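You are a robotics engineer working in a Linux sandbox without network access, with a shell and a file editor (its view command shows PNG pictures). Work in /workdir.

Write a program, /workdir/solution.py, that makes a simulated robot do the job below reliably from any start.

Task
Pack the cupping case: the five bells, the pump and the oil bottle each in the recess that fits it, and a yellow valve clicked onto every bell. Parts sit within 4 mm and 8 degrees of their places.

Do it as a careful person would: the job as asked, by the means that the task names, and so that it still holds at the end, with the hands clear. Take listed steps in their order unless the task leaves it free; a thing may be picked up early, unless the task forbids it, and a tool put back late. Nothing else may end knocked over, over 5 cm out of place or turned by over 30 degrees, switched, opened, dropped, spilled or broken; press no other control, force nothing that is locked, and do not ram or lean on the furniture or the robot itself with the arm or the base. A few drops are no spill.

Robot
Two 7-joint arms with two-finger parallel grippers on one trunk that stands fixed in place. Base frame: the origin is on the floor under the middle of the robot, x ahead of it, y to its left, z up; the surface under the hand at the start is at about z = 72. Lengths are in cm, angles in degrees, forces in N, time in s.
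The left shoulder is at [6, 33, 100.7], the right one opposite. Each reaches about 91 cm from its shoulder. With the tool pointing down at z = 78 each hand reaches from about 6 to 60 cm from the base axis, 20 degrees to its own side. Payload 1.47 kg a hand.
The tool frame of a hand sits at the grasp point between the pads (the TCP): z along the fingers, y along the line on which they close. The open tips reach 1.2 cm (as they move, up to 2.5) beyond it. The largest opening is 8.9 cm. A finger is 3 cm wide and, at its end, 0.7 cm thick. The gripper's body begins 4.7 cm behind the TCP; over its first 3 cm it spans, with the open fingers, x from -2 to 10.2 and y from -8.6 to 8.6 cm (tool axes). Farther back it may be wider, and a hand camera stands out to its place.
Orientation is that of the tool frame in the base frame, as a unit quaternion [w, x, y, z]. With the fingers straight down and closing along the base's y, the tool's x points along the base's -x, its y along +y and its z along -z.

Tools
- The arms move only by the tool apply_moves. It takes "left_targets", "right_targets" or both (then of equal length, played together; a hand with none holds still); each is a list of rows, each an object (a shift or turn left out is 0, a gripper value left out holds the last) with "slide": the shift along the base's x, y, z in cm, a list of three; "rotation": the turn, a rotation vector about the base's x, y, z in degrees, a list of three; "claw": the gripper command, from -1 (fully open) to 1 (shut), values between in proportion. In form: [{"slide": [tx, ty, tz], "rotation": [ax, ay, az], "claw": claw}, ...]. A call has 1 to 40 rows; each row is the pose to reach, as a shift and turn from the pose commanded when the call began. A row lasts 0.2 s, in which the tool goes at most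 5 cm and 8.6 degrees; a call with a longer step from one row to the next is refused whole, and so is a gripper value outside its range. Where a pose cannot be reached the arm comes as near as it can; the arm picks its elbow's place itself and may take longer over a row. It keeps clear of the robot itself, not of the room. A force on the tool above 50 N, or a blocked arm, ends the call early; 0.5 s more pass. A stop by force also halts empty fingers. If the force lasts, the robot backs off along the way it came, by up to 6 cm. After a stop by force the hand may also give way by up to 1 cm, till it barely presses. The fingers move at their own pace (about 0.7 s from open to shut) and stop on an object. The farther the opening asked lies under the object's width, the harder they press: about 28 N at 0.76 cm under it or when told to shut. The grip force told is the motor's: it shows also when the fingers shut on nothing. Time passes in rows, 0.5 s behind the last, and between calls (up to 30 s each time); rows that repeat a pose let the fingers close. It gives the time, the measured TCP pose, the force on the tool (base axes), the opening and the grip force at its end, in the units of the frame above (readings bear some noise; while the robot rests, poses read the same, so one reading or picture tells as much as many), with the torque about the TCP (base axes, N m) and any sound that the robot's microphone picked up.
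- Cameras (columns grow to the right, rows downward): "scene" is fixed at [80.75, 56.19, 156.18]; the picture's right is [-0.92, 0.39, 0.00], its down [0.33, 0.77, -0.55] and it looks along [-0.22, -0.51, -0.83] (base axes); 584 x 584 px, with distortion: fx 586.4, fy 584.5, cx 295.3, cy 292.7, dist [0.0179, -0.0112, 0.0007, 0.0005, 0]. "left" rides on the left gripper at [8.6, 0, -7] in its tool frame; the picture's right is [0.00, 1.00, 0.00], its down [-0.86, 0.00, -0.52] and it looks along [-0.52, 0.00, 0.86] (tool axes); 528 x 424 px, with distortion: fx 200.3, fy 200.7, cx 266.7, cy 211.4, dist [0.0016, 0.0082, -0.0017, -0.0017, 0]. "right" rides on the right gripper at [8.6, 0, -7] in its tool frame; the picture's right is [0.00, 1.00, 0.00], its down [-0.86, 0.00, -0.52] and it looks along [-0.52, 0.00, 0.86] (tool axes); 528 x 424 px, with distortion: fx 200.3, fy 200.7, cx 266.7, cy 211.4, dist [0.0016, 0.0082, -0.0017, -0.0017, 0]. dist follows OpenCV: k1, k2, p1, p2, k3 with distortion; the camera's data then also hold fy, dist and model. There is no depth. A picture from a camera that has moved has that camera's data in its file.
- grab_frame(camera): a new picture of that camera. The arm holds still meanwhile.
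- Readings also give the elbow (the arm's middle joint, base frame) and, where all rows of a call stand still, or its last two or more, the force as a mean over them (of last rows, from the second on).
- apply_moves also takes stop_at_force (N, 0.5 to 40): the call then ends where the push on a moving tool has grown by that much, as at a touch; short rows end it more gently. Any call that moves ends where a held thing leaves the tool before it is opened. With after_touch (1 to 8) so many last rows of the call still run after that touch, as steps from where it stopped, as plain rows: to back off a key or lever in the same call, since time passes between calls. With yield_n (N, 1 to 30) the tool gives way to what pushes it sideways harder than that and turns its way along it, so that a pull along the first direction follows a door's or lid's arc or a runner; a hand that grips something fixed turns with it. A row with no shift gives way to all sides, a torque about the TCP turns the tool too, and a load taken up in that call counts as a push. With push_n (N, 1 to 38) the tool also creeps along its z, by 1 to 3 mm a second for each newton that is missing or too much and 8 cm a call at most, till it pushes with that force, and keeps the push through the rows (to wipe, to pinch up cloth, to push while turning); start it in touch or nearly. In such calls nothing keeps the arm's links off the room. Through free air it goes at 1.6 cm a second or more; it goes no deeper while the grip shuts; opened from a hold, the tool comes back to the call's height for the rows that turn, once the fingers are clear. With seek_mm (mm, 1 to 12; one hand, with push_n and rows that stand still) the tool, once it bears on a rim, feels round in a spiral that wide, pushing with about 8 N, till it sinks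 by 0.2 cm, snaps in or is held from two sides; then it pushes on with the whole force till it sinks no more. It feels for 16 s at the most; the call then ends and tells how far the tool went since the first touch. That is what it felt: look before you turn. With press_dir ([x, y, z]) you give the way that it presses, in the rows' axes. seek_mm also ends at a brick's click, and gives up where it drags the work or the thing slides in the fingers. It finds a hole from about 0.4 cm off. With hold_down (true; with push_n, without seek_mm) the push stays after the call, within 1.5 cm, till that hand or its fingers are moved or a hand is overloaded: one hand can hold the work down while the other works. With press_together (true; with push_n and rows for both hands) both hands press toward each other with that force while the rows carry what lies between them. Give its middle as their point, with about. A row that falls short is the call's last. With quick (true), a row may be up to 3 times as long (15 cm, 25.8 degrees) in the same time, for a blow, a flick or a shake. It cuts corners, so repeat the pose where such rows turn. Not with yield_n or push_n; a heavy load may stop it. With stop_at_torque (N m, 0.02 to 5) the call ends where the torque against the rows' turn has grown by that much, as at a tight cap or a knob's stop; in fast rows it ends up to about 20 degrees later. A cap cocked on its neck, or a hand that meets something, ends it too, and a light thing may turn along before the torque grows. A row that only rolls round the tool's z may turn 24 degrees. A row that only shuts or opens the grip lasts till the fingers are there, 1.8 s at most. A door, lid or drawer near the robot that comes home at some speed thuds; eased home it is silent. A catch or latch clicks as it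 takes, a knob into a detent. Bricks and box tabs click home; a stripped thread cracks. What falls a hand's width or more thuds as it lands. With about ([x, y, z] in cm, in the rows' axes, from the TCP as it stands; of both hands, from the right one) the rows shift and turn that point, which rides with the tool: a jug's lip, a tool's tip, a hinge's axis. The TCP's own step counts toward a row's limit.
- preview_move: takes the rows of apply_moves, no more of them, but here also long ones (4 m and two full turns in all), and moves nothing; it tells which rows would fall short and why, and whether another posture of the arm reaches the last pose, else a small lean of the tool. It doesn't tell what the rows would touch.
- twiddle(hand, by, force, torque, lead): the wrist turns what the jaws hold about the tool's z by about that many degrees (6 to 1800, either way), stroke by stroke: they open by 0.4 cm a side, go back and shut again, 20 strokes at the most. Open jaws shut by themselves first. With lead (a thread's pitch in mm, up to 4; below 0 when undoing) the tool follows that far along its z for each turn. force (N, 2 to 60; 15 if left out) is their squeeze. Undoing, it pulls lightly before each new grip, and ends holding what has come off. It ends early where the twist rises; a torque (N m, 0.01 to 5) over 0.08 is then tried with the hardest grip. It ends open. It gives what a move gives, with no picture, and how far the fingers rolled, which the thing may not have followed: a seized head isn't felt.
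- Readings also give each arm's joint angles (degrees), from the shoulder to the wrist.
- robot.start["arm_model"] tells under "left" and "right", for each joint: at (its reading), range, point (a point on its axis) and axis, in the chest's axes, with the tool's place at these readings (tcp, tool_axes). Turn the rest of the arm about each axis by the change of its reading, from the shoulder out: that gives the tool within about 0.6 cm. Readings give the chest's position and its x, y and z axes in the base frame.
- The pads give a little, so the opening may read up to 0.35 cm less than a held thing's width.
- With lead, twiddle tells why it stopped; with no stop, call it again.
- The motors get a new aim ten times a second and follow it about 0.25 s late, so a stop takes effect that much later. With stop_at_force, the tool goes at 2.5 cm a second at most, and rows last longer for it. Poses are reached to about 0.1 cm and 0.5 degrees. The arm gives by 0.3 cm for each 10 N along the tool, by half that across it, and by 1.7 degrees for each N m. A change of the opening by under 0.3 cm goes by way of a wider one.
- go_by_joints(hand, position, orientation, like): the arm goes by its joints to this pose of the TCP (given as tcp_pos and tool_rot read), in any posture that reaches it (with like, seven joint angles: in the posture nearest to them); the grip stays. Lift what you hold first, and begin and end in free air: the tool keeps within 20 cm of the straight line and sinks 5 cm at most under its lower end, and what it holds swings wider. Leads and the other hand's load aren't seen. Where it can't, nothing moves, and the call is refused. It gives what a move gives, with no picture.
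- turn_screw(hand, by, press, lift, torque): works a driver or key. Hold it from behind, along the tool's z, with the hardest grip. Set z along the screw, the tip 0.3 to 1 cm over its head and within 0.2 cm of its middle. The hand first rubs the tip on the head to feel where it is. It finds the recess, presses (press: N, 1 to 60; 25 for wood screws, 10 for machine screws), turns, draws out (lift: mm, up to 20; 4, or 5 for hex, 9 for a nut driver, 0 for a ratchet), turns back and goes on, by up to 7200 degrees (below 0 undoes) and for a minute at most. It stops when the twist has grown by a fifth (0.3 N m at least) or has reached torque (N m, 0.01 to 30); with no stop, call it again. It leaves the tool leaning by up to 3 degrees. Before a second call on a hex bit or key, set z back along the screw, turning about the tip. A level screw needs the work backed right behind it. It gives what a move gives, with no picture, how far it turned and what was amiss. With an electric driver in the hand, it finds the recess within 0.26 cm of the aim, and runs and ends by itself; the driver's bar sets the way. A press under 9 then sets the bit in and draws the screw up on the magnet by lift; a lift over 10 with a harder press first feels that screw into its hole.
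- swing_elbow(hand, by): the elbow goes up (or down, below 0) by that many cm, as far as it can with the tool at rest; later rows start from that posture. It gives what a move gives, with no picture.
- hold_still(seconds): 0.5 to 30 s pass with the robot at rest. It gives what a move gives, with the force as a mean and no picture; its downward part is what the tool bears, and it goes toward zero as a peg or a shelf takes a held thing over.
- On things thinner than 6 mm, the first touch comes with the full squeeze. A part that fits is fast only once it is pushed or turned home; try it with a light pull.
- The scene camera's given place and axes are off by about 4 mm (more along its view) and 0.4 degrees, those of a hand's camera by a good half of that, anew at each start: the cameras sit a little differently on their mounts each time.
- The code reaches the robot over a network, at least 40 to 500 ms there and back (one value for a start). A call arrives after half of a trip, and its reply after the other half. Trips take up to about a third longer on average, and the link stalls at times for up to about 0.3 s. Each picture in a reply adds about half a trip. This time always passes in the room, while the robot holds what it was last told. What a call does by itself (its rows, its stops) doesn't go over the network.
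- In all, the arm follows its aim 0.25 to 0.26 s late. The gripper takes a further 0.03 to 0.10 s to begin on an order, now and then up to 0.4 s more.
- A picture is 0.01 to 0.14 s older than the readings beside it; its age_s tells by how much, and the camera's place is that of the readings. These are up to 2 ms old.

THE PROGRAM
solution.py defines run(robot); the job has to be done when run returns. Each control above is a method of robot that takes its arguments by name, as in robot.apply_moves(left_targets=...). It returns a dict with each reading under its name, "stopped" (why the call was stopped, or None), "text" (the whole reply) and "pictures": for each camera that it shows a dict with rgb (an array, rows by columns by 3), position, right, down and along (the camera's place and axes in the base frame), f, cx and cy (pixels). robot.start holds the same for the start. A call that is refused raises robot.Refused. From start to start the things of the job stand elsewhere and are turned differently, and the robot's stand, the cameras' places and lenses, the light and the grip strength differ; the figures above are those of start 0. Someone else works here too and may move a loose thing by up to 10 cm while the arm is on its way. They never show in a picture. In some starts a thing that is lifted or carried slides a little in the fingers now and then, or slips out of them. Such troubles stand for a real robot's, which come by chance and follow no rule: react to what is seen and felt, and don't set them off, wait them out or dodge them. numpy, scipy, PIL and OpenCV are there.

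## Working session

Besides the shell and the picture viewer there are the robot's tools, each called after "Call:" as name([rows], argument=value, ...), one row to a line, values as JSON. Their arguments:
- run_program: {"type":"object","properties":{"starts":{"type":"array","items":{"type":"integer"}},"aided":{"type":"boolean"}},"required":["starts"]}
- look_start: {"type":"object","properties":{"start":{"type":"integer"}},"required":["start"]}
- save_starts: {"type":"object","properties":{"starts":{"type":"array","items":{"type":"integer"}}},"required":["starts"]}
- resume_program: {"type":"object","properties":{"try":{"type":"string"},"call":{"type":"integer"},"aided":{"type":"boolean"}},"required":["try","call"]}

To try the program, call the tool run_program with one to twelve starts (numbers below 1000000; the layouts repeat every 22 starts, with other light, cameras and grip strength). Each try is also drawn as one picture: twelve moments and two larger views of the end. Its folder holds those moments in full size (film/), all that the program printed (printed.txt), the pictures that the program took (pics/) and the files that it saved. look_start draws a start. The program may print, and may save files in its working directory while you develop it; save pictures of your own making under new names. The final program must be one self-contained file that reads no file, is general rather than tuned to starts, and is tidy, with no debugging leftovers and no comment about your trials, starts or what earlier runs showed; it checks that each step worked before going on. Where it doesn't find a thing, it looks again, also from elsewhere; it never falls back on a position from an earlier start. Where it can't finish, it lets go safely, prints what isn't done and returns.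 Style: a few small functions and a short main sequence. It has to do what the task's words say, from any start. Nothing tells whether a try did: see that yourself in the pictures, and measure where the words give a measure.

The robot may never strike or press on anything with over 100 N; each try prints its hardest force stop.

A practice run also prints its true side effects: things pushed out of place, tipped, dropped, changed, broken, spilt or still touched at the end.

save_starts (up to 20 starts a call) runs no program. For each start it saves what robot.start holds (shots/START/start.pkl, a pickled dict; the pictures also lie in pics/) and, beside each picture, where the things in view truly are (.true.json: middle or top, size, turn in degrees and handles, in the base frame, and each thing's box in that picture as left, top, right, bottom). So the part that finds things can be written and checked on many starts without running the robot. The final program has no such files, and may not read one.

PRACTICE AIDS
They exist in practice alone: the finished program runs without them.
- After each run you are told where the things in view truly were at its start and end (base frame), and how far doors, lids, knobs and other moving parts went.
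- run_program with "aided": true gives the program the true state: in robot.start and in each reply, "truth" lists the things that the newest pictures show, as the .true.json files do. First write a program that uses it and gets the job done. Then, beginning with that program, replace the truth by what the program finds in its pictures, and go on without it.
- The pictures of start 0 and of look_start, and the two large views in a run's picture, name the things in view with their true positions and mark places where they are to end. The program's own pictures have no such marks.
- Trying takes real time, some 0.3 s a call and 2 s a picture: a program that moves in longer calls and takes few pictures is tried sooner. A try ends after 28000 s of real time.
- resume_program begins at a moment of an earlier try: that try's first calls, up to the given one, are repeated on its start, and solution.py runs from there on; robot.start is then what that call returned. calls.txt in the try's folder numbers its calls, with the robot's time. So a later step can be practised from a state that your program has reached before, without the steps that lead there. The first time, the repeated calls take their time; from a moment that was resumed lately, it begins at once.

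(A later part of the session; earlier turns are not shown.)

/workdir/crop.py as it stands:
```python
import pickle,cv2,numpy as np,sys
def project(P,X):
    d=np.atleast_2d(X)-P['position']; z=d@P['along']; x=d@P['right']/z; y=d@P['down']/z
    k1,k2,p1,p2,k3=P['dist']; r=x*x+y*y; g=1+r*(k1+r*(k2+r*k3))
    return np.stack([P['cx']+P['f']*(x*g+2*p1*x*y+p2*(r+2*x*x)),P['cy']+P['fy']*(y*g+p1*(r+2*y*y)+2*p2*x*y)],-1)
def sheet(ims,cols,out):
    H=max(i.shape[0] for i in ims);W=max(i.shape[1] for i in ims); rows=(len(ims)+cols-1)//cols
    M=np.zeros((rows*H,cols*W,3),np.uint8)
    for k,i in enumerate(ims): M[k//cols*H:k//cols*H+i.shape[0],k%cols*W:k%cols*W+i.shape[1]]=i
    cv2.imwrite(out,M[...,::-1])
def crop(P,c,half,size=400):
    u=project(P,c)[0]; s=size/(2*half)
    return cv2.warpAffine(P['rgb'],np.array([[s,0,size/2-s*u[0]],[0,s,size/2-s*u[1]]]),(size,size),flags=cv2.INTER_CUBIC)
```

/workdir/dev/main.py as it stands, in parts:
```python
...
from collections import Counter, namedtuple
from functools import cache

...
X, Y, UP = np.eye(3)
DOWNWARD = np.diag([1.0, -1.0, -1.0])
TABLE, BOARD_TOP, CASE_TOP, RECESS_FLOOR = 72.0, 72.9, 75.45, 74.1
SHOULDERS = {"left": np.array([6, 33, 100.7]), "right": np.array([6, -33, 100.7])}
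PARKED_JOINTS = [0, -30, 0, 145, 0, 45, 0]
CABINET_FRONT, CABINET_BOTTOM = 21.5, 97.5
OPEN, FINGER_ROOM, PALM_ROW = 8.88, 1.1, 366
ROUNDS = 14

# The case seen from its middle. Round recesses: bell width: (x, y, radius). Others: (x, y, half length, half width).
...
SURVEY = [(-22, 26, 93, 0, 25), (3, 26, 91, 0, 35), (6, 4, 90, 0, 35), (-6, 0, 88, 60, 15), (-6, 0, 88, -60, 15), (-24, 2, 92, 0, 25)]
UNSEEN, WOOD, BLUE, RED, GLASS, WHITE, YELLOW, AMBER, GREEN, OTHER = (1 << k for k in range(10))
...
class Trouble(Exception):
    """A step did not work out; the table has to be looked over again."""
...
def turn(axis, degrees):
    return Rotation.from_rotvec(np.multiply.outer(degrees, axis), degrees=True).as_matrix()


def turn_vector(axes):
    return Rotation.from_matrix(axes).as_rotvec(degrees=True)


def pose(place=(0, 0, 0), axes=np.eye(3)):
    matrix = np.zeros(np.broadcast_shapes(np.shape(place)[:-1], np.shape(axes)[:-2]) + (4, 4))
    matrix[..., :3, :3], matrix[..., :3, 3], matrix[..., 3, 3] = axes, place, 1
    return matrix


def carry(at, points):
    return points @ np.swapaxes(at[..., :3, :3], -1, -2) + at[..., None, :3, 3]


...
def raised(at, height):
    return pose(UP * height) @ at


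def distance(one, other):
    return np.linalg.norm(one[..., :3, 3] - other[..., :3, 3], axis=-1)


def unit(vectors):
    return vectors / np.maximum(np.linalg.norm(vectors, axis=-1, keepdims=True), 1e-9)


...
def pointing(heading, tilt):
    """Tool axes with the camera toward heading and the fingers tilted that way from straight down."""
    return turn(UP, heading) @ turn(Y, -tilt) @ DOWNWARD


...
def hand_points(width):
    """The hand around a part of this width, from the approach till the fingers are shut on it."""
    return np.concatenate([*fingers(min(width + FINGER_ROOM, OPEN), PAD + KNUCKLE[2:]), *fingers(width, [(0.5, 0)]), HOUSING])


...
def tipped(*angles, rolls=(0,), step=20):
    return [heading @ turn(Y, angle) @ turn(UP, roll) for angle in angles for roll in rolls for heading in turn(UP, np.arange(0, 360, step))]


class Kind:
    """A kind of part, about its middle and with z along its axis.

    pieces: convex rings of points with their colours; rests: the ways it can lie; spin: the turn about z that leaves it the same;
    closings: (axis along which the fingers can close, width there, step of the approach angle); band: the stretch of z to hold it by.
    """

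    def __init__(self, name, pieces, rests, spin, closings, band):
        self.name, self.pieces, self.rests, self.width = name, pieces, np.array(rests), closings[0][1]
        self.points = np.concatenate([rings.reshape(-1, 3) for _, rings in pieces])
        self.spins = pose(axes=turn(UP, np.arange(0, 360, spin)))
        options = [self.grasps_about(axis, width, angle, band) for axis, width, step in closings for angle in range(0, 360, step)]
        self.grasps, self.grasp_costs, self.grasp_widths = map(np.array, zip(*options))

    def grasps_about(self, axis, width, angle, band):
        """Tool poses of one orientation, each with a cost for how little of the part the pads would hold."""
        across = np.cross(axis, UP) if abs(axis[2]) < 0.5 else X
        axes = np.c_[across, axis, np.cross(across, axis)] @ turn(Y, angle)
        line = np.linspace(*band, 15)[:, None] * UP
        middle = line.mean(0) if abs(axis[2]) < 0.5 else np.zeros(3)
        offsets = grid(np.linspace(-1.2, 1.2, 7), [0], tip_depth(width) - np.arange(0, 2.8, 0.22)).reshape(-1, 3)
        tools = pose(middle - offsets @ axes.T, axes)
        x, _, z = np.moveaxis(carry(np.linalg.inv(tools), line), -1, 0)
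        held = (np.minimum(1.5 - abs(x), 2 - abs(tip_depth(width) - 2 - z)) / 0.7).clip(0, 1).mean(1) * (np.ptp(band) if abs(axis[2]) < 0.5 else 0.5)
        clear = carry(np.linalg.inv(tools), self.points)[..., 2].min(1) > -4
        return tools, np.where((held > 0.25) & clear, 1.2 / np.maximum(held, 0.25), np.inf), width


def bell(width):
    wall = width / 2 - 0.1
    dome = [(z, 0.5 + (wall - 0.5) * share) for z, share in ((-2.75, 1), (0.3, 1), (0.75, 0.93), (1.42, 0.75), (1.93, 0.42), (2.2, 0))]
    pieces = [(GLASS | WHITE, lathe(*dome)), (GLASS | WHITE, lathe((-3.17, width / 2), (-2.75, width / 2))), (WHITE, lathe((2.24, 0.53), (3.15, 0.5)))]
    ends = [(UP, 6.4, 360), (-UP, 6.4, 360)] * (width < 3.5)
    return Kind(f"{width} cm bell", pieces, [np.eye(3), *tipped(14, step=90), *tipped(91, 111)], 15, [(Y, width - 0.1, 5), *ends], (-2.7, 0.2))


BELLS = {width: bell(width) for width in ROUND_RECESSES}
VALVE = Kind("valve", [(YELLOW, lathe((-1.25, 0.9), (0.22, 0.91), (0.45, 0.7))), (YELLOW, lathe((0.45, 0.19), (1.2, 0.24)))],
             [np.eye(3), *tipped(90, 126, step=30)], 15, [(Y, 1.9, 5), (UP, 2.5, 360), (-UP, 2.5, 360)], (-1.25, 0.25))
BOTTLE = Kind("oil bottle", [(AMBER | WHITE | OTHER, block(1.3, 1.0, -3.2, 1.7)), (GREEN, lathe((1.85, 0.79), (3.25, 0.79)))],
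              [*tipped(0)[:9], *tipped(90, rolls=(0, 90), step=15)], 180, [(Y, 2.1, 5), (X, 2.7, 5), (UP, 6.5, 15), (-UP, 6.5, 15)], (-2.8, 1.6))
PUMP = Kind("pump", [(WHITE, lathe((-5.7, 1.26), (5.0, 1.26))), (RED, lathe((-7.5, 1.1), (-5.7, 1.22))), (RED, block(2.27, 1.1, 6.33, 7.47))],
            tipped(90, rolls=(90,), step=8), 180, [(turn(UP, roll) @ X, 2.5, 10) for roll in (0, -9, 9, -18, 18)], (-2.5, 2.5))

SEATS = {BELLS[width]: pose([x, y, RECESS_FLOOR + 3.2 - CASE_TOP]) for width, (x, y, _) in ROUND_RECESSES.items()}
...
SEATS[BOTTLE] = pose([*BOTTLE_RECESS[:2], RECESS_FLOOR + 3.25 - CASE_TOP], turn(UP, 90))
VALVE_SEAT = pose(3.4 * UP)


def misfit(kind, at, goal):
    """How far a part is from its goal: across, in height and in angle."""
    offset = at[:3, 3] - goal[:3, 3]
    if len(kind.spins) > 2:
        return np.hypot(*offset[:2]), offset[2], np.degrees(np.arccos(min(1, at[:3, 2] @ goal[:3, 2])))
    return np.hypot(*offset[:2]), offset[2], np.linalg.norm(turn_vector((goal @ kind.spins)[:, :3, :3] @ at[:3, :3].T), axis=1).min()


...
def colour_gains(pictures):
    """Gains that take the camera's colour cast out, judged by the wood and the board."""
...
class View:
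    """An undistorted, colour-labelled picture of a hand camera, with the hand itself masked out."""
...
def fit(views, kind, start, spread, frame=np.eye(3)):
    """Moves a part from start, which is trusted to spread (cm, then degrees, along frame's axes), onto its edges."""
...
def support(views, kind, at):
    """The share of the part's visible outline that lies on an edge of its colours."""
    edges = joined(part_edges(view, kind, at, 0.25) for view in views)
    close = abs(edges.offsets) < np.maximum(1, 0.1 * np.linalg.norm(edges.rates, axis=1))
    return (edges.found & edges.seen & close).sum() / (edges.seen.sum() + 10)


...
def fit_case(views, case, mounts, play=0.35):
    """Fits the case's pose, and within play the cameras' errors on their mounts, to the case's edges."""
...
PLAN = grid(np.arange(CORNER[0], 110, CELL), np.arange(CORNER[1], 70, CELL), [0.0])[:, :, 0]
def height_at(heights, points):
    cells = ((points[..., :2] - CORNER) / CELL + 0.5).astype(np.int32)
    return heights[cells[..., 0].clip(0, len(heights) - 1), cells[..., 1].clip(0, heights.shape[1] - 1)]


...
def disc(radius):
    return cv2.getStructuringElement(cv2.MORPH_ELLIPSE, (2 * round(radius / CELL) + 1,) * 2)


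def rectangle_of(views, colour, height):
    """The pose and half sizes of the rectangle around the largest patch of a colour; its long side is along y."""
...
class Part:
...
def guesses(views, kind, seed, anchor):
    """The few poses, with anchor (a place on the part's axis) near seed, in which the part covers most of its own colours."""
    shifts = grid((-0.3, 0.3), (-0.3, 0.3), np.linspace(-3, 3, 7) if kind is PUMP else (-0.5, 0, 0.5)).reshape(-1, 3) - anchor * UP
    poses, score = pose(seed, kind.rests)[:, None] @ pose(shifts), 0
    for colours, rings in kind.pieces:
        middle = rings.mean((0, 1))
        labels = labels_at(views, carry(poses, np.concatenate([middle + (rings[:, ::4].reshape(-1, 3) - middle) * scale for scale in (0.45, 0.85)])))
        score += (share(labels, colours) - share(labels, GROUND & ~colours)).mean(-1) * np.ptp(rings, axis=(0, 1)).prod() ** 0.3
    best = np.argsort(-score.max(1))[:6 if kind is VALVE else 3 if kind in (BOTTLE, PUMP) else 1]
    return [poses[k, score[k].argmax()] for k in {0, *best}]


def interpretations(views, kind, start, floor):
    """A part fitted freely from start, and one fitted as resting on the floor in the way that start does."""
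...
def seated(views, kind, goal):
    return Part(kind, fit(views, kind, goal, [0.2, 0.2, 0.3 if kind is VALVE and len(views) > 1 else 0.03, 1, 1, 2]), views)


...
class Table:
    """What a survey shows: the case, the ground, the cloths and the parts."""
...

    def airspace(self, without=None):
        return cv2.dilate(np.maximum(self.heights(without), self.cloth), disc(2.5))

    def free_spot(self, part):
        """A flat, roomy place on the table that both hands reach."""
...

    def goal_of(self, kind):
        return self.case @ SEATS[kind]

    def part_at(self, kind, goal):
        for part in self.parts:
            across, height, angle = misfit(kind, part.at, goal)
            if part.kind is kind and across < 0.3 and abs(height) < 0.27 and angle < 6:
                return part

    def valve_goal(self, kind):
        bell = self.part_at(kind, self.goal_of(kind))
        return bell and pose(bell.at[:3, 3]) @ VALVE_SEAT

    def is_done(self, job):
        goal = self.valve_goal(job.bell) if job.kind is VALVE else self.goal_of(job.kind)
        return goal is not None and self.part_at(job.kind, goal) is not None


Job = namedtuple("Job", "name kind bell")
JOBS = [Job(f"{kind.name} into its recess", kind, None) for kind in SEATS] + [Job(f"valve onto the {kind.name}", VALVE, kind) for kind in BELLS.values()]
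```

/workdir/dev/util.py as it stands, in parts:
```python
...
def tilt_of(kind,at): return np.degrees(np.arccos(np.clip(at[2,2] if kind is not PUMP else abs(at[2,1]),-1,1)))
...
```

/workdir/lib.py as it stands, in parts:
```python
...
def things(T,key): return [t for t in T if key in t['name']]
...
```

View /workdir/v/m1.png

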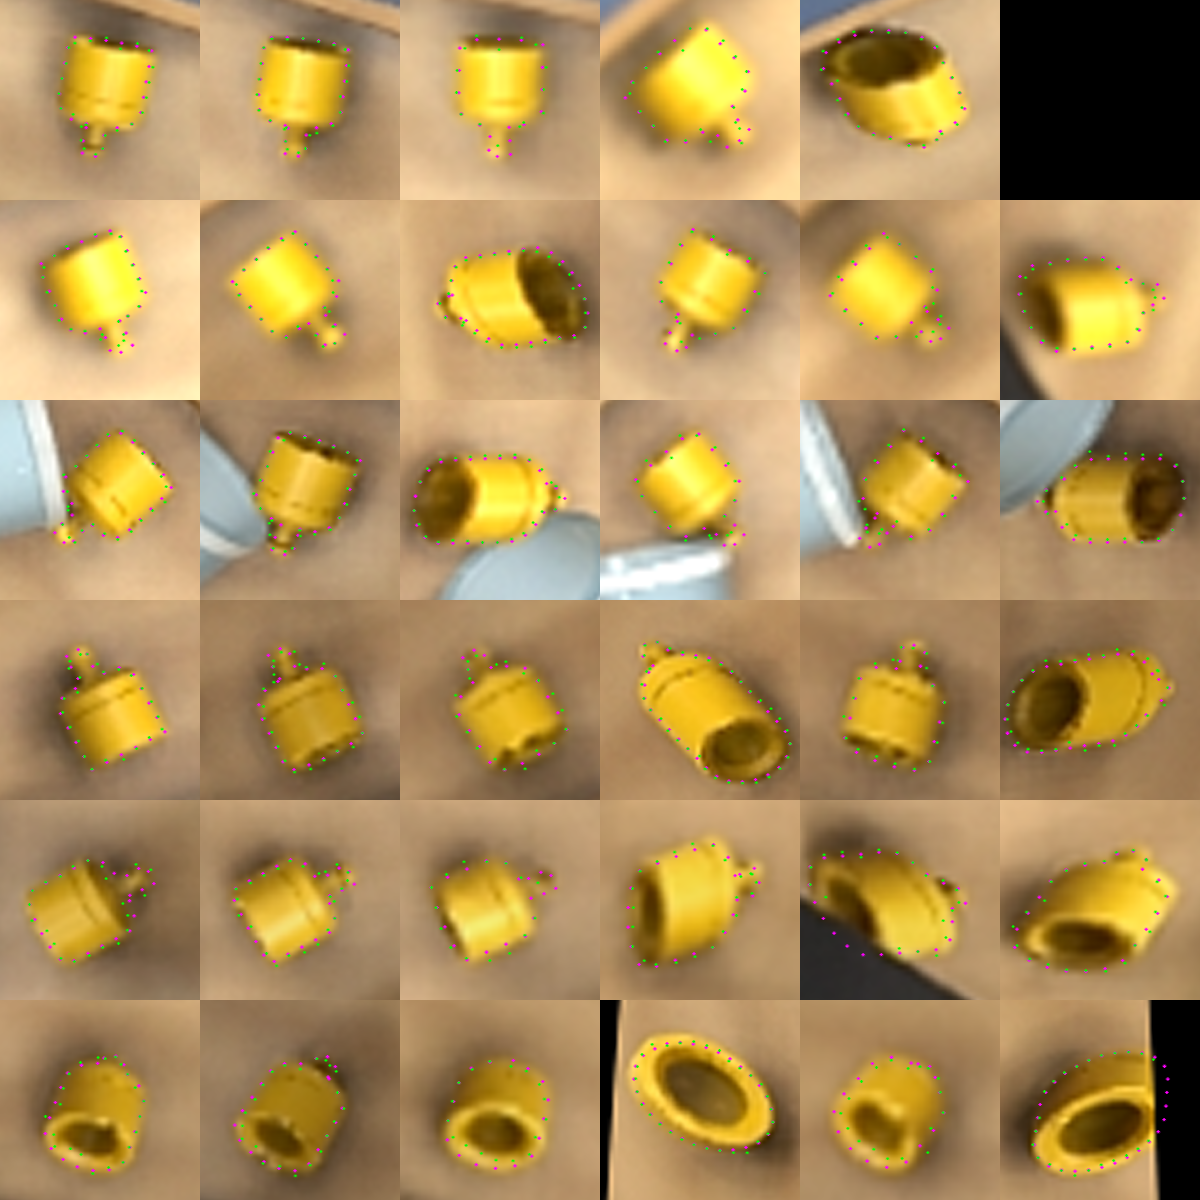

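```bash
cd /workdir && python3 - <<'E'
s=open('dev/main.py').read()
s=s.replace("""    best = np.argsort(-score.max(1))[:6 if kind is VALVE else 3 if kind in (BOTTLE, PUMP) else 1]""",
"""    best = np.argsort(-score.max(1))[:None if kind is VALVE else 3 if kind in (BOTTLE, PUMP) else 1]""")
s=s.replace('''    pieces: convex rings of points with their colours; rests: the ways it can lie; spin: the turn about z that leaves it the same;
''','''    pieces: convex rings of points with their colours; rests: the ways it can lie; stops: the ways to set it down for a new grasp;
    spin: the turn about z that leaves it the same;
''')
s=s.replace("def __init__(self, name, pieces, rests, spin, closings, band):\n        self.name, self.pieces, self.rests, self.width = name, pieces, np.array(rests), closings[0][1]",
"def __init__(self, name, pieces, rests, stops, spin, closings, band):\n        self.name, self.pieces, self.rests, self.stops, self.width = name, pieces, np.array(rests), stops, closings[0][1]")
s=s.replace("*tipped(91, 111)], 15, [(Y, width","*tipped(91, 111)], [np.eye(3), *tipped(91, step=45)], 15, [(Y, width")
s=s.replace("[np.eye(3), *tipped(90, 126, step=30)], 15,","[np.eye(3), *tipped(90, 126, step=30)], [np.eye(3), *tipped(90, step=45)], 15,")
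s=s.replace("[*tipped(0)[:9], *tipped(90, rolls=(0, 90), step=15)], 180,","[*tipped(0)[:9], *tipped(90, rolls=(0, 90), step=15)], [*tipped(0, step=45)[:4], *tipped(90, rolls=(0, 90), step=45)], 180,")
s=s.replace("tipped(90, rolls=(90,), step=8), 180,","tipped(90, rolls=(90,), step=8), tipped(90, rolls=(90,), step=45), 180,")
s=s.replace('''    def airspace(self, without=None):
        return cv2.dilate(np.maximum(self.heights(without), self.cloth), disc(2.5))
''','''    def airspace(self):
        return cv2.dilate(np.maximum(self.heights(), self.cloth), disc(2.5))

    def surroundings(self, part):
        """Height maps of all but this part, grown by each of the margins, and of the cloths."""
        heights = self.heights(part)
        return np.dstack([cv2.dilate(heights, disc(margin)) + 0.6 * margin for margin in MARGINS] + [self.cloth])
''')
s=s.replace("ROUNDS = 14\n","MARGINS, MARGIN_COSTS = (0.25, 0.5, 1.25), (1.2, 0.5)\nROUNDS = 14\n")
s+='''

# The arms

def bearing(hand, tools):
    return np.degrees(np.arctan2(tools[..., 1, 3] - SHOULDERS[hand][1], tools[..., 0, 3] - SHOULDERS[hand][0]))


def twist_of(hand, tools):
    """The tool's heading, counted from the line out from the shoulder."""
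    heading = np.degrees(np.arctan2(tools[..., 1, 0] + tools[..., 0, 1], tools[..., 0, 0] - tools[..., 1, 1]))
    return (heading - bearing(hand, tools) + 180) % 360 - 180


def route(hand, start, end, pace):
    """Poses from start to end, eased and at most pace cm apart, in which the wrist never twists through its back."""
    ends = np.array([start, end])
    headings = bearing(hand, ends) + twist_of(hand, ends)
    first, last = np.c_[ends[:, :3, 3], turn_vector(ends[:, :3, :3] @ DOWNWARD @ turn(UP, -headings)), headings]
    change = last - first
    length = max(np.linalg.norm(change[:3]) / pace, (np.linalg.norm(change[3:6]) + abs(change[6])) / 7)
    shares = np.r_[0, np.convolve(np.ones(int(length) + 1), np.ones(3)).cumsum()]
    steps = first + shares[:, None] / shares[-1] * change
    return pose(steps[:, :3], turn(steps[:, 3:6], 1) @ turn(UP, steps[:, 6]) @ DOWNWARD)


def headroom(points, case):
    """How far these points may rise before they near the cabinet that hangs behind the case."""
    return (CABINET_BOTTOM + 1.5 * (case[0, 3] + CABINET_FRONT - points[..., 0]).clip(0) - points[..., 2]).min(-1)


def drawn_back(tool, height):
    """The tool raised by about this height without the fingers sweeping sideways."""
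    closing = tool[:3, 1]
    return pose(height * (UP - closing[2] * closing)) @ tool


class Arm:
    def __init__(self, robot, hand):
        self.robot, self.hand, self.side, self.reading = robot, hand, np.sign(SHOULDERS[hand][1]), robot.start
        self.home, self.gains, self.mount = pose([40, 40 * self.side, 100], pointing(0, 10)), np.ones(3), np.zeros(6)

    @property
    def tool(self):
        return pose(self.reading[f"{self.hand}_tcp_pos"], Rotation.from_quat(np.roll(self.reading[f"{self.hand}_tool_rot"], -1)).as_matrix())

    @property
    def opening(self):
        return self.reading[f"{self.hand}_width"]

    def holds(self):
        return self.opening > 0.4 and self.reading[f"{self.hand}_finger_force"] > 5

    def touches(self):
        return bool(self.reading["stopped"]) or np.linalg.norm(self.reading[f"{self.hand}_ft_force"]) > 4

    def rows(self, path):
        shifts, turns = path[:, :3, 3] - self.tool[:3, 3], turn_vector(path[:, :3, :3] @ self.tool[:3, :3].T)
        return {f"{self.hand}_targets": [{"slide": shift.tolist(), "rotation": vector.tolist()} for shift, vector in zip(shifts, turns)]}

    def play(self, path, **options):
        for part in np.array_split(path, -(-len(path) // 24)):
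            self.reading = self.robot.apply_moves(**self.rows(part), **options)
            if self.reading["stopped"]:
                return

    def glide(self, target, pace=2.5, **options):
        self.play(route(self.hand, self.tool, target, pace)[1:], **options)

    def creep(self, target):
        """Goes slowly to a pose and makes up for what it misses it by. Tells whether the way was free."""
        for _ in range(3):
            self.glide(target, 0.45, stop_at_force=5)
            if self.touches() or distance(self.tool, target) < 0.05:
                break
        return not self.touches()

    def travel(self, target, case, airspace=None, load=np.zeros((0, 3))):
        """Goes to a pose, or to the nearest above it, high enough to clear the table's things."""
        path = route(self.hand, self.tool, target, 3)
        points = carry(path, np.r_[hand_points(round(self.opening, 1)), load])
        needed = ((TALLEST if airspace is None else height_at(airspace, points)) + 1.2 - points[..., 2]).max(1)
        lifts = np.maximum(needed, np.minimum(TALLEST_PART + 1.2 - points[..., 2].min(1), headroom(points, case))).clip(0)
        steps = np.arange(len(path))
        path[:, 2, 3] += (lifts - 1.5 * (abs(steps - steps[:, None]) - 1).clip(0)).max(1)
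        if distance(self.tool, path[0]) > 0.5:
            self.glide(path[0])
        if not self.reading["stopped"]:
            self.play(path[1:])
        if self.reading["stopped"] or distance(self.tool, path[-1]) > 3:
            raise Trouble(f"the {self.hand} hand did not get through")

    def can_reach(self, stations):
        ends = [self.tool, *stations]
        path = np.concatenate([route(self.hand, start, end, 3)[::-8][::-1] for start, end in zip(ends, ends[1:])])
        return f"{self.hand} hand would fall short" not in self.robot.preview_move(**self.rows(path[-40:]))

    def grip(self, opening):
        self.reading = self.robot.apply_moves(**{f"{self.hand}_targets": [{"claw": float(np.clip(1 - 2 * opening / OPEN, -1, 1))}]})

    def unwind(self):
        """Takes the parked pose in the posture that leaves the wrist the most room."""
        if distance(self.tool, self.home) > 3 or abs(np.subtract(self.reading[f"{self.hand}_joint angles"], PARKED_JOINTS)).max() > 45:
            self.glide(raised(self.tool, max(0, 98 - self.tool[2, 3])))
            orientation = np.roll(Rotation.from_matrix(self.home[:3, :3]).as_quat(), 1)
            self.reading = self.robot.go_by_joints(hand=self.hand, position=self.home[:3, 3].tolist(), orientation=orientation.tolist(), like=PARKED_JOINTS)

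    def park(self, case):
        if distance(self.tool, self.home) > 3:
            self.travel(self.home, case)
        self.unwind()

    def photograph(self):
        return dict(self.robot.grab_frame(camera=self.hand)["pictures"][self.hand], hand=self.hand, tool=self.tool, opening=self.opening)

    def look(self):
        return View(self.photograph(), self.gains, self.mount)


# Looking the table over

def glance(arms):
    """The rough pose of the case, from high above the table's near edge."""
    for arm in arms:
        for heading in (0, 35 * arm.side):
            arm.glide(pose([46, 10 * arm.side, 97], pointing(heading, 45)))
            picture = arm.photograph()
            with suppress(Trouble):
                case, half = rectangle_of([View(picture, colour_gains([picture]), arm.mount)], RED, CASE_TOP)
                if half.prod() > 80:
                    arm.park(case)
                    return case
        arm.glide(arm.home)
    raise Trouble("the case is not in sight")


def survey(arms, case, jitter):
    """Looks the table over with both hands; jitter moves the viewpoints about."""
    views = []
    for arm in arms:
        pictures = []
        for x, y, z, twist, tilt in SURVEY + jitter * RANDOM.uniform(-1, 1, (len(SURVEY), 5)) * [3, 4, 1.5, 20, 5]:
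            place = pose([case[0, 3] + x, case[1, 3] + arm.side * y, z])
            arm.travel(pose(place[:3, 3], pointing(bearing(arm.hand, place) + twist, tilt)), case)
            pictures.append(arm.photograph())
        arm.park(case)
        arm.gains = colour_gains(pictures)
        views += [View(picture, arm.gains, np.zeros(6)) for picture in pictures]
    rough, mounts = rectangle_of(views, RED, CASE_TOP)[0], {arm.hand: np.zeros(6) for arm in arms}
    case = max((fit_case(views, start, mounts, 0.001) for start in (case, rough, rough @ pose(axes=turn(UP, 180)))), key=lambda found: found[2])[0]
    case, mounts, _ = fit_case(views, case, mounts)
    for arm in arms:
        arm.mount = mounts[arm.hand]
    return Table(views, case)


# Choosing a grasp

Move = namedtuple("Move", "arm width grasp start end job")


def strain(hand, tools):
    """How awkward these tool poses are for an arm; infinite where it cannot take them."""
    wrist = tools[..., :3, 3] - 24.7 * tools[..., :3, 2] - SHOULDERS[hand]
    reach = np.hypot(wrist[..., 2], np.hypot(wrist[..., 0], wrist[..., 1]) - 7.6)
    tilt, roll = np.degrees(np.arctan2(tools[..., 2, 0], -tools[..., 2, 2])), np.degrees(np.arcsin(tools[..., 2, 1].clip(-1, 1)))
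    twist = twist_of(hand, tools)
    cost = ((tilt - 20) / 40) ** 2 + (roll / 12) ** 2 + (twist / 120) ** 2 + ((abs(reach - 43) - 14).clip(0) / 4) ** 2
    return np.where((tilt > -41) & (tilt < 71) & (abs(roll) < 27) & (abs(twist) < 140) & (abs(reach - 42) < 21.5), cost, np.inf)


def crowding(tools, width, surroundings, case):
    """How near the hand comes to other things in these poses; infinite where it would touch something hard."""
    points = carry(tools.astype(np.float32), hand_points(width).astype(np.float32))
    depths = (height_at(surroundings, points) - points[..., 2:]).clip(0, 2)
    cost = (depths[..., 1:3].max(1) / 0.3).clip(0, 1) @ MARGIN_COSTS + 0.04 * depths[..., 3].sum(1)
    return np.where(depths[..., 0].any(1) | (headroom(points, case) < 4), np.inf, cost)


def holding_costs(arms, kind, at, surroundings, case):
    """For each arm and grasp, the least cost of holding a part at this pose, and the part's spin that gives it."""
    tools = (at @ kind.spins)[:, None, None] @ kind.grasps
    costs = np.array([strain(arm.hand, tools) for arm in arms]) + kind.grasp_costs / 2
    for width in np.unique(kind.grasp_widths):
        usable = np.argwhere(np.isfinite(costs).any(0) & (kind.grasp_widths == width)[:, None])
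        for batch in np.array_split(usable, len(usable) // 1000 + 1):
            costs[(slice(None), *batch.T)] += crowding(tools[tuple(batch.T)], width, surroundings, case)
    return costs.min(1), costs.argmin(1)


def options(arms, table, part, jobs, staged):
    """The first moves toward one of these jobs' goals, each with the cost of the whole way, by a free spot if staged."""
    kind, surroundings = part.kind, table.surroundings(part)
    poses = [part.at] + [raised(table.goal(job), DROPS.get(kind, 0)) for job in jobs]
    if staged:
        spot = table.free_spot(part)
        poses += [pose(spot - (kind.points @ axes[2]).min() * UP, axes) for axes in kind.stops]
    costs, spins = zip(*(holding_costs(arms, kind, at, surroundings, table.case) for at in poses))
    steps = np.array([[(one + other).min() + 3 for other in costs] for one in costs])
    remaining = np.r_[np.inf, np.zeros(len(jobs)), np.full(len(poses) - len(jobs) - 1, np.inf)]
    for _ in range(3):
        remaining[1:] = np.minimum(remaining, (steps + remaining).min(1))[1:]
    totals = costs[0] + np.array(costs) + remaining[:, None, None, None]
    for target, side, angle in np.argwhere(np.isfinite(totals).any(3)):
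        grasp = side, angle, totals[target, side, angle].argmin()
        start, end = (poses[k] @ kind.spins[spins[k][grasp]] for k in (0, target))
        job = jobs[target - 1] if target <= len(jobs) else None
        yield totals[target][grasp], Move(arms[side], kind.grasp_widths[angle], kind.grasps[grasp[1:]], start, end, job)


def plan(arms, table, part, jobs, daring):
    """The best first move that an arm can really make, or None; daring lets chance have a say."""
    for staged, limit in ((False, 6 + daring), (True, np.inf)):
        ranked = sorted(options(arms, table, part, jobs, staged), key=lambda option: option[0] + daring * RANDOM.random())
        for cost, move in ranked[:25]:
            pick, place = move.start @ move.grasp, move.end @ move.grasp
            if cost < limit and move.arm.can_reach([drawn_back(pick, HOVER), pick, drawn_back(pick, HOVER), raised(place, HOVER), place]):
                return move


# Moving a part

def reconsider(part, at, views, floor):
    """Updates a part that is thought to be at this pose from views, the first of which is fresh."""
    others = [found for start in guesses(views, part.kind, at[:3, 3], 0) for found in interpretations(views, part.kind, start, floor)]
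    best = max(interpretations(views, part.kind, at, floor) + others, key=lambda found: found.score - 0.03 * (found in others))
    if support(views[:1], part.kind, best.at) < 0.3:
        raise Trouble(f"the {part.kind.name} is not where it was")
    part.at, part.views = best.at, views


def reach_for(arms, table, part, jobs, daring):
    """Brings a hand over the part, and plans anew as long as the closer view changes the part's pose."""
    for _ in range(4):
        move = plan(arms, table, part, jobs, daring)
        if move is None:
            return None
        for arm in arms:
            if arm is not move.arm:
                arm.park(table.case)
        move.arm.travel(drawn_back(move.start @ move.grasp, HOVER), table.case, table.airspace())
        before = part.at
        reconsider(part, before, [move.arm.look(), *part.views[:4]], table.floor)
        change = part.at @ np.linalg.inv(before)
        if distance(part.at, before) < 0.4 and np.linalg.norm(turn_vector(change[:3, :3])) < 7:
            return move._replace(start=change @ move.start)
    raise Trouble(f"the {part.kind.name} is hard to make out")


def pick_up(move, kind):
    """Grips the part and lifts it; returns its pose in the hand."""
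    arm, pick = move.arm, move.start @ move.grasp
    arm.grip(move.width + FINGER_ROOM)
    above = carry(move.start, kind.points)[:, 2].max() + 0.6 - carry(pick, hand_points(move.width))[:, 2].min()
    if not (arm.creep(drawn_back(pick, above)) and arm.creep(pick)):
        raise Trouble(f"something is in the way to the {kind.name}")
    arm.grip(move.width - 1.2)
    if not arm.holds() or abs(arm.opening - move.width + 0.05) > 0.3:
        raise Trouble(f"the fingers did not close on the {kind.name}")
    held = np.linalg.inv(arm.tool) @ move.start
    held[1, 3] = 0
    arm.glide(raised(arm.tool, 3), 1)
    return held


def in_hand(view, kind, tool, held):
    """The part's pose in the hand as a view shows it, allowing for it to have slid."""
    firm = Part(kind, fit([view], kind, tool @ held, [0.1, 0.03, 0.1, 1, 1.5, 1], tool[:3, :3]), [view])
    starts = [raised(tool @ held @ pose(), -drop) for drop in (0, 0.6, 1.2)]
    slid = [Part(kind, fit([view], kind, start, [0.6, 0.03, 0.6, 1, 12, 1], tool[:3, :3]), [view], 0.08) for start in starts]
    best = max([firm] + slid, key=lambda part: part.score)
    if best.score < 0.25:
        raise Trouble(f"the {kind.name} does not lie in the hand as it should")
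    return np.linalg.inv(tool) @ best.at


def bring(move, table, kind, held):
    """Carries the part over its place, looks at both, and returns the tool pose that puts it there."""
    arm, place, load = move.arm, move.end @ move.grasp, carry(held, kind.points)
    arm.travel(pose(HOVER * UP - 3 * unit(place[:3, 0] * [1, 1, 0])) @ place, table.case, table.airspace(), load)
    if not arm.holds():
        raise Trouble(f"the {kind.name} slipped out of the fingers")
    view, end = arm.look(), move.end
    if move.job:
        before = table.goal(move.job)
        table.follow(view, arm, move.job)
        end = raised(table.goal(move.job) @ np.linalg.inv(before) @ end, -DROPS.get(kind, 0))
    place = end @ np.linalg.inv(in_hand(view, kind, arm.tool, held))
    arm.travel(raised(place, 3), table.case, table.airspace(), load)
    return place


def press(arm, force, depth):
    """Pushes straight down till this force is met, depth further down at the most; returns whether something clicked."""
    arm.glide(raised(arm.tool, -depth - force / 8), 0.2, stop_at_force=force)
    return "snap" in arm.reading["text"]


def insert(arm, kind, place):
    """Lowers the held part into its seat, and feels for the way in if it meets a rim."""
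    def height():
        return arm.tool[2, 3] - place[2, 3]

    entry, force = (1.0, 15) if kind is VALVE else (CASE_TOP - RECESS_FLOOR, 4)
    if arm.creep(raised(place, entry + 0.3)):
        arm.creep(raised(place, entry - 0.2))
    clicked = press(arm, 3, height())
    if height() > entry - 0.3:
        arm.play(np.array([arm.tool] * 3), push_n=8, seek_mm=5, press_dir=[0, 0, -1])
        clicked |= "snap" in arm.reading["text"]
    if height() > entry - 0.3:
        raise Trouble(f"the {kind.name} does not go in")
    if kind is VALVE and not (clicked or press(arm, force, height()) or press(arm, 25, height())):
        raise Trouble("the valve did not click")


def let_go(arm):
    arm.grip(arm.opening + FINGER_ROOM * arm.holds())
    arm.glide(drawn_back(arm.tool, HOVER), 1.5)
    arm.grip(OPEN)


def transfer(move, table, part):
    """Carries out one move and checks by eye where the part has come to lie."""
    arm, kind = move.arm, part.kind
    try:
        held = pick_up(move, kind)
        table.parts.remove(part)
        place = bring(move, table, kind, held)
        if move.job:
            insert(arm, kind, place)
        elif arm.creep(raised(place, 0.5)):
            press(arm, 3, 0.5)
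    except Trouble:
        if arm.holds() and distance(arm.tool, move.start @ move.grasp) > 1:
            arm.travel(drawn_back(move.start @ move.grasp, HOVER), table.case)
            arm.creep(move.start @ move.grasp)
        raise
    finally:
        let_go(arm)
    table.parts.append(part)
    if move.job:
        placed = seated([arm.look()], kind, table.goal(move.job))
        part.at, part.views = placed.at, placed.views
        if placed.score < 0.3 or not table.is_done(move.job):
            raise Trouble(f"the {kind.name} is not in its place")
    else:
        reconsider(part, move.end, [arm.look()], table.floor)
    arm.park(table.case)


def work_on(arms, table, job, daring):
    """Does one job, if a part for it is in sight and there is a way."""
    for part in sorted(table.loose(job.kind), key=lambda part: -part.at[2, 2]):
        for _ in range(4):
            move = reach_for(arms, table, part, [job], daring)
            if move is None:
                break
            transfer(move, table, part)
            if move.job:
                return


def run(robot):
    arms, case, left, setbacks = [Arm(robot, hand) for hand in SHOULDERS], None, JOBS, Counter()
    for arm in arms:
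        arm.unwind()
    for attempt in range(ROUNDS + 1):
        job = None
        try:
            case = glance(arms) if case is None else case
            table = survey(arms, case, attempt > 0)
            case, left = table.case, [job for job in JOBS if not table.is_done(job)]
            if not left or attempt == ROUNDS:
                break
            for job in sorted(left, key=lambda job: setbacks[job] // 2):
                if table.goal(job) is not None:
                    work_on(arms, table, job, setbacks[job])
        except (Trouble, robot.Refused) as trouble:
            print(f"Looking again: {trouble}.")
            setbacks[job] += 1
        for arm in arms:
            with suppress(Trouble, robot.Refused):
                arm.park(case)
    print("Not done: " + "; ".join(job.name for job in left) if left else "The case is packed.")
'''
a=s.index("    def goal_of(self, kind):"); b=s.index("Job = namedtuple")
s=s[:a]+'''    def part_at(self, kind, goal):
        for part in self.parts:
            across, height, angle = misfit(kind, part.at, goal)
            if part.kind is kind and across < 0.3 and abs(height) < 0.27 and angle < 6:
                return part

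    def goal(self, job):
        """The pose that a job's part is to end in; None for a valve whose bell is not packed yet."""
        if job.kind is not VALVE:
            return self.case @ SEATS[job.kind]
        bell = self.part_at(job.bell, self.case @ SEATS[job.bell])
        return bell and pose(bell.at[:3, 3]) @ VALVE_SEAT

    def is_done(self, job):
        return self.goal(job) is not None and self.part_at(job.kind, self.goal(job)) is not None

    def loose(self, kind):
        """The parts of a kind, less the valves that are on a bell."""
        mounted = [self.part_at(VALVE, part.at @ VALVE_SEAT) for part in self.parts if part.kind in BELLS.values()]
        return [part for part in self.parts if part.kind is kind and part not in mounted]

    def follow(self, view, arm, job):
        """Corrects the poses of the case and of a job's bell from a close view."""
        bell = job.bell and self.part_at(job.bell, self.case @ SEATS[job.bell])
        case, _, agreeing = fit_case([view], self.case, dict.fromkeys(SHOULDERS, arm.mount), 0.001)
        if agreeing < 40 or distance(case, self.case) > 0.8:
            raise Trouble("the case has moved")
        self.case = case
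        if bell:
            bell.at = seated([view], job.bell, case @ SEATS[job.bell]).at
        if self.goal(job) is None:
            raise Trouble(f"the {job.bell.name} has moved")


'''+s[b:]
s=s.replace("from functools import cache","from contextlib import suppress\nfrom functools import cache")
s=s.replace("ROUNDS = 14\n","TALLEST, TALLEST_PART, HOVER = 82.5, 79.5, 6\nROUNDS = 14\nRANDOM = np.random.default_rng(0)\n")
s=s.replace("VALVE_SEAT = pose(3.4 * UP)\n","VALVE_SEAT = pose(3.4 * UP)\nDROPS = {PUMP: 0.7}  # The fingers cannot enter its slot, so it falls the last bit.\n")
open('dev/main.py','w').write(s)
E
cat > dev/p1.py <<'E'
from util import *
class FakeArm:
    def __init__(s,h): s.hand=h
    def can_reach(s,x): return True
arms=[FakeArm('left'),FakeArm('right')]
KN={k.name:k for k in [*BELLS.values(),VALVE,BOTTLE,PUMP]}
def desc(h,t):
    w=t[:3,3]-24.7*t[:3,2]-SHOULDERS[h]
    return '[%5.1f %5.1f %4.1f] ti%4d ro%3d tw%4d re%3d'%(*t[:3,3],np.degrees(np.arctan2(t[2,0],-t[2,2])),np.degrees(np.arcsin(t[2,1])),twist_of(h,t),np.hypot(w[2],np.hypot(w[0],w[1])-7.6))
for s in map(int,sys.argv[1:]):
    case,ground,cloth,parts=pickle.load(open(f'table{s}.pkl','rb'))
    T=Table.__new__(Table); T.case,T.ground,T.cloth=case,ground,cloth; T.floor=cv2.erode(ground,disc(.25)); T.parts=[]
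    for n,at in parts:
        p=Part.__new__(Part); p.kind,p.at=KN[n],at; T.parts.append(p)
    print('start',s)
    for job in JOBS:
        if T.goal(job) is None: continue
        part=sorted(T.loose(job.kind),key=lambda p:-p.at[2,2])[0]
        for k in range(4):
            t0=time.time()
            o=sorted(options(arms,T,part,[job],False),key=lambda o:o[0])
            if not o or o[0][0]>6: o=sorted(options(arms,T,part,[job],True),key=lambda o:o[0])
            if not o: print(job.name,'NO PLAN',part.at[:3,3],tilt_of(part.kind,part.at)); T.parts.remove(part); break
            c,m=o[0]
            print('%-8s%4d %5.1f %s w%.1f'%(part.kind.name[:8],tilt_of(part.kind,part.at),c,m.arm.hand[0],m.width),desc(m.arm.hand,m.start@m.grasp),'->',desc(m.arm.hand,m.end@m.grasp),'' if m.job else 'STAGE','%.1fs'%(time.time()-t0))
            part.at=T.goal(job) if m.job else m.end
            if m.job: break
E
cd dev && python3 p1.py 0 3 4
```

```text
start 0
5.8 cm b   0   2.4 l w5.7 [ 70.5 -14.5 77.3] ti  34 ro  0 tw  -7 re 58 -> [ 76.3  20.0 78.5] ti  35 ro  0 tw  -4 re 49  0.9s
5.1 cm b  14   3.1 l w5.0 [ 49.4  36.6 76.8] ti  32 ro-12 tw -67 re 27 -> [ 77.4  10.5 78.4] ti  25 ro  0 tw   2 re 56  0.9s
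4.4 cm b   0   1.8 l w4.3 [ 79.0  36.9 77.5] ti  30 ro  0 tw  -1 re 53 -> [ 77.1   1.6 78.7] ti  30 ro  0 tw  -6 re 57  0.5s
3.7 cm b   0   1.6 l w3.6 [ 62.8 -10.7 77.3] ti  19 ro  0 tw  -5 re 55 -> [ 69.8  20.8 78.5] ti  20 ro  0 tw  -4 re 48  1.2s
3.0 cm b   0   4.2 l w2.9 [ 89.7  16.7 76.6] ti  40 ro  0 tw  -3 re 62 -> [ 69.6  14.2 78.7] ti  40 ro  0 tw   1 re 42  0.6s
pump       0   3.2 l w2.5 [ 51.9  25.4 76.2] ti   0 ro  0 tw  -3 re 38 -> [ 65.2  10.5 78.1] ti   0 ro  0 tw 110 re 55  0.2s
oil bott   0   0.7 r w2.7 [ 45.0   5.0 77.0] ti  25 ro  0 tw  17 re 37 -> [ 70.8   1.0 79.1] ti  24 ro  0 tw -27 re 56  0.3s
valve      0   3.1 l w1.9 [ 55.9 -11.9 76.1] ti  14 ro  0 tw  -4 re 53 -> [ 76.8  19.9 82.6] ti  15 ro  0 tw  -4 re 58  1.3s
valve      0   3.3 l w1.9 [ 47.6  -3.3 75.3] ti  29 ro  0 tw  -4 re 35 -> [ 77.1  10.5 82.8] ti  30 ro  0 tw   2 re 54  1.2s
valve      0   3.3 l w1.9 [ 71.1  34.2 76.2] ti  30 ro  0 tw  -1 re 45 -> [ 77.1   1.6 82.8] ti  30 ro  0 tw  -6 re 57  0.9s
valve      0   3.1 l w1.9 [ 58.6   5.6 75.7] ti   0 ro  0 tw  13 re 51 -> [ 68.7  21.1 82.3] ti   0 ro  0 tw  -4 re 56  1.4s
valve    125  17.4 r w1.9 [ 72.3  -6.9 76.3] ti  36 ro 12 tw  75 re 56 -> [ 46.3  -0.0 75.2] ti   0 ro  0 tw -39 re 44 STAGE 4.9s
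valve     89   8.2 l w1.9 [ 43.9   0.0 74.7] ti  59 ro  0 tw  41 re 32 -> [ 69.3  12.4 81.8] ti -29 ro  0 tw-101 re 57  5.0s
start 3
5.8 cm b   0   1.9 r w5.7 [ 67.3 -19.3 77.3] ti  29 ro  0 tw  22 re 44 -> [ 71.6   9.9 78.5] ti  29 ro  0 tw  -3 re 58  0.9s
5.1 cm b   0   1.6 l w5.0 [ 69.1  24.0 77.4] ti  25 ro  0 tw   5 re 45 -> [ 72.4   0.4 78.6] ti  25 ro  0 tw  -3 re 55  0.9s
4.4 cm b   0   1.9 l w4.3 [ 83.0  18.0 76.4] ti  35 ro  0 tw  -2 re 56 -> [ 72.1  -8.4 78.5] ti  35 ro  0 tw   2 re 56  0.6s
3.7 cm b   0   1.6 r w3.6 [ 34.5   1.3 76.4] ti  19 ro  0 tw   6 re 28 -> [ 64.8  11.1 78.5] ti  19 ro  0 tw  -6 re 57  1.5s
3.0 cm b   0   1.6 r w2.9 [ 59.0 -18.2 77.4] ti  19 ro  0 tw -15 re 39 -> [ 65.6   4.1 78.6] ti  19 ro  0 tw  -1 re 54  1.3s
pump       6   2.7 l w2.5 [ 43.6  25.8 76.0] ti   5 ro  3 tw  24 re 27 -> [ 60.3  -0.7 78.1] ti   0 ro  0 tw -58 re 56  0.2s
oil bott   0   1.0 l w2.7 [ 62.1  28.0 78.1] ti  24 ro  0 tw -56 re 43 -> [ 65.9  -9.0 79.3] ti  25 ro  0 tw  35 re 57  0.2s
valve      0   3.0 l w1.9 [ 43.0  -5.4 75.2] ti  14 ro  0 tw   2 re 39 -> [ 71.9   9.9 82.6] ti  15 ro  0 tw   4 re 56  1.5s
valve      0   3.2 l w1.9 [ 49.3 -21.1 76.1] ti  20 ro  0 tw   7 re 53 -> [ 72.2   0.5 82.6] ti  19 ro  0 tw  -3 re 57  1.2s
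valve      8   3.2 r w1.9 [ 41.0  15.6 75.1] ti   6 ro -2 tw -42 re 49 -> [ 72.5  -8.4 82.6] ti  15 ro  0 tw  -5 re 57  1.4s
valve     90  14.7 r w1.9 [ 71.8 -30.9 75.0] ti   9 ro  0 tw -59 re 56 -> [ 42.2  -0.5 75.0] ti   9 ro  0 tw  48 re 38 STAGE 5.2s
valve     89   8.0 l w1.9 [ 42.2   1.1 74.7] ti  59 ro  0 tw -48 re 33 -> [ 64.1   9.1 81.8] ti -29 ro  0 tw -82 re 57  5.3s
valve    126  18.4 r w1.9 [ 83.4 -13.8 75.4] ti  28 ro  0 tw -26 re 61 -> [ 42.2  -1.7 74.8] ti  65 ro  0 tw  49 re 33 STAGE 5.0s
valve     89   8.2 l w1.9 [ 42.2   1.1 74.7] ti  59 ro  0 tw -48 re 33 -> [ 65.8   5.7 81.8] ti -29 ro  0 tw  99 re 57  5.6s
start 4
5.8 cm b  14   2.0 r w5.7 [ 81.8 -24.0 77.0] ti  25 ro  0 tw  -6 re 57 -> [ 71.2   4.7 78.5] ti  39 ro  0 tw   0 re 51  0.6s
5.1 cm b   0   2.1 r w5.0 [ 58.3  23.5 77.4] ti  34 ro  0 tw  26 re 57 -> [ 71.9  -4.6 78.6] ti  34 ro  0 tw   6 re 50  1.1s
4.4 cm b   0   2.1 l w4.3 [ 68.6  18.2 77.4] ti  35 ro  0 tw   0 re 42 -> [ 71.9 -13.2 78.7] ti  35 ro  0 tw   5 re 58  1.0s
3.7 cm b   0   1.6 l w3.6 [ 37.8  -3.9 76.4] ti  20 ro  0 tw  -2 re 32 -> [ 64.8   5.8 78.5] ti  20 ro  0 tw  -5 re 48  1.6s
3.0 cm b   0   1.6 l w2.9 [ 51.1 -18.4 77.4] ti  20 ro  0 tw  -2 re 52 -> [ 65.5  -1.2 78.6] ti  20 ro  0 tw   0 re 52  1.5s
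pump       0  11.1 l w2.5 [ 79.2  22.2 76.2] ti   9 ro  9 tw  85 re 62 -> [ 42.3  -5.5 75.3] ti   9 ro  9 tw   2 re 41 STAGE 1.4s
pump       0   2.6 l w2.5 [ 41.4  -5.2 75.3] ti   0 ro  0 tw   2 re 44 -> [ 60.2  -3.7 78.1] ti   0 ro  0 tw -55 re 57  0.3s
oil bott   0   0.7 r w2.7 [ 50.4  12.3 77.9] ti  20 ro  0 tw  37 re 49 -> [ 65.6 -14.0 79.1] ti  19 ro  0 tw -17 re 46  0.3s
valve      0   3.0 l w1.9 [ 41.7   6.1 75.2] ti  15 ro  0 tw   4 re 30 -> [ 71.7   4.9 82.6] ti  15 ro  0 tw  -6 re 57  1.5s
valve      0   3.1 r w1.9 [ 58.6 -24.2 76.1] ti  15 ro  0 tw   4 re 39 -> [ 72.3  -4.4 82.6] ti  15 ro  0 tw   6 re 58  1.2s
valve      0   3.0 r w1.9 [ 68.7 -28.7 76.1] ti  14 ro  0 tw  -2 re 48 -> [ 72.4 -13.4 82.6] ti  15 ro  0 tw  -1 re 55  1.2s
valve      0   3.1 l w1.9 [ 53.4   4.5 75.7] ti   0 ro  0 tw  17 re 47 -> [ 63.7   6.3 82.3] ti   0 ro  0 tw  -5 re 56  1.7s
valve    126  19.6 r w1.9 [ 54.6 -35.2 75.6] ti  23 ro  0 tw -71 re 39 -> [ 42.0  -2.1 74.7] ti  59 ro  0 tw  49 re 32 STAGE 5.7s
valve     89   8.4 l w1.9 [ 42.0   1.1 74.7] ti  59 ro  0 tw -48 re 32 -> [ 63.9  -2.3 81.8] ti -29 ro  0 tw-103 re 58  5.7s
```

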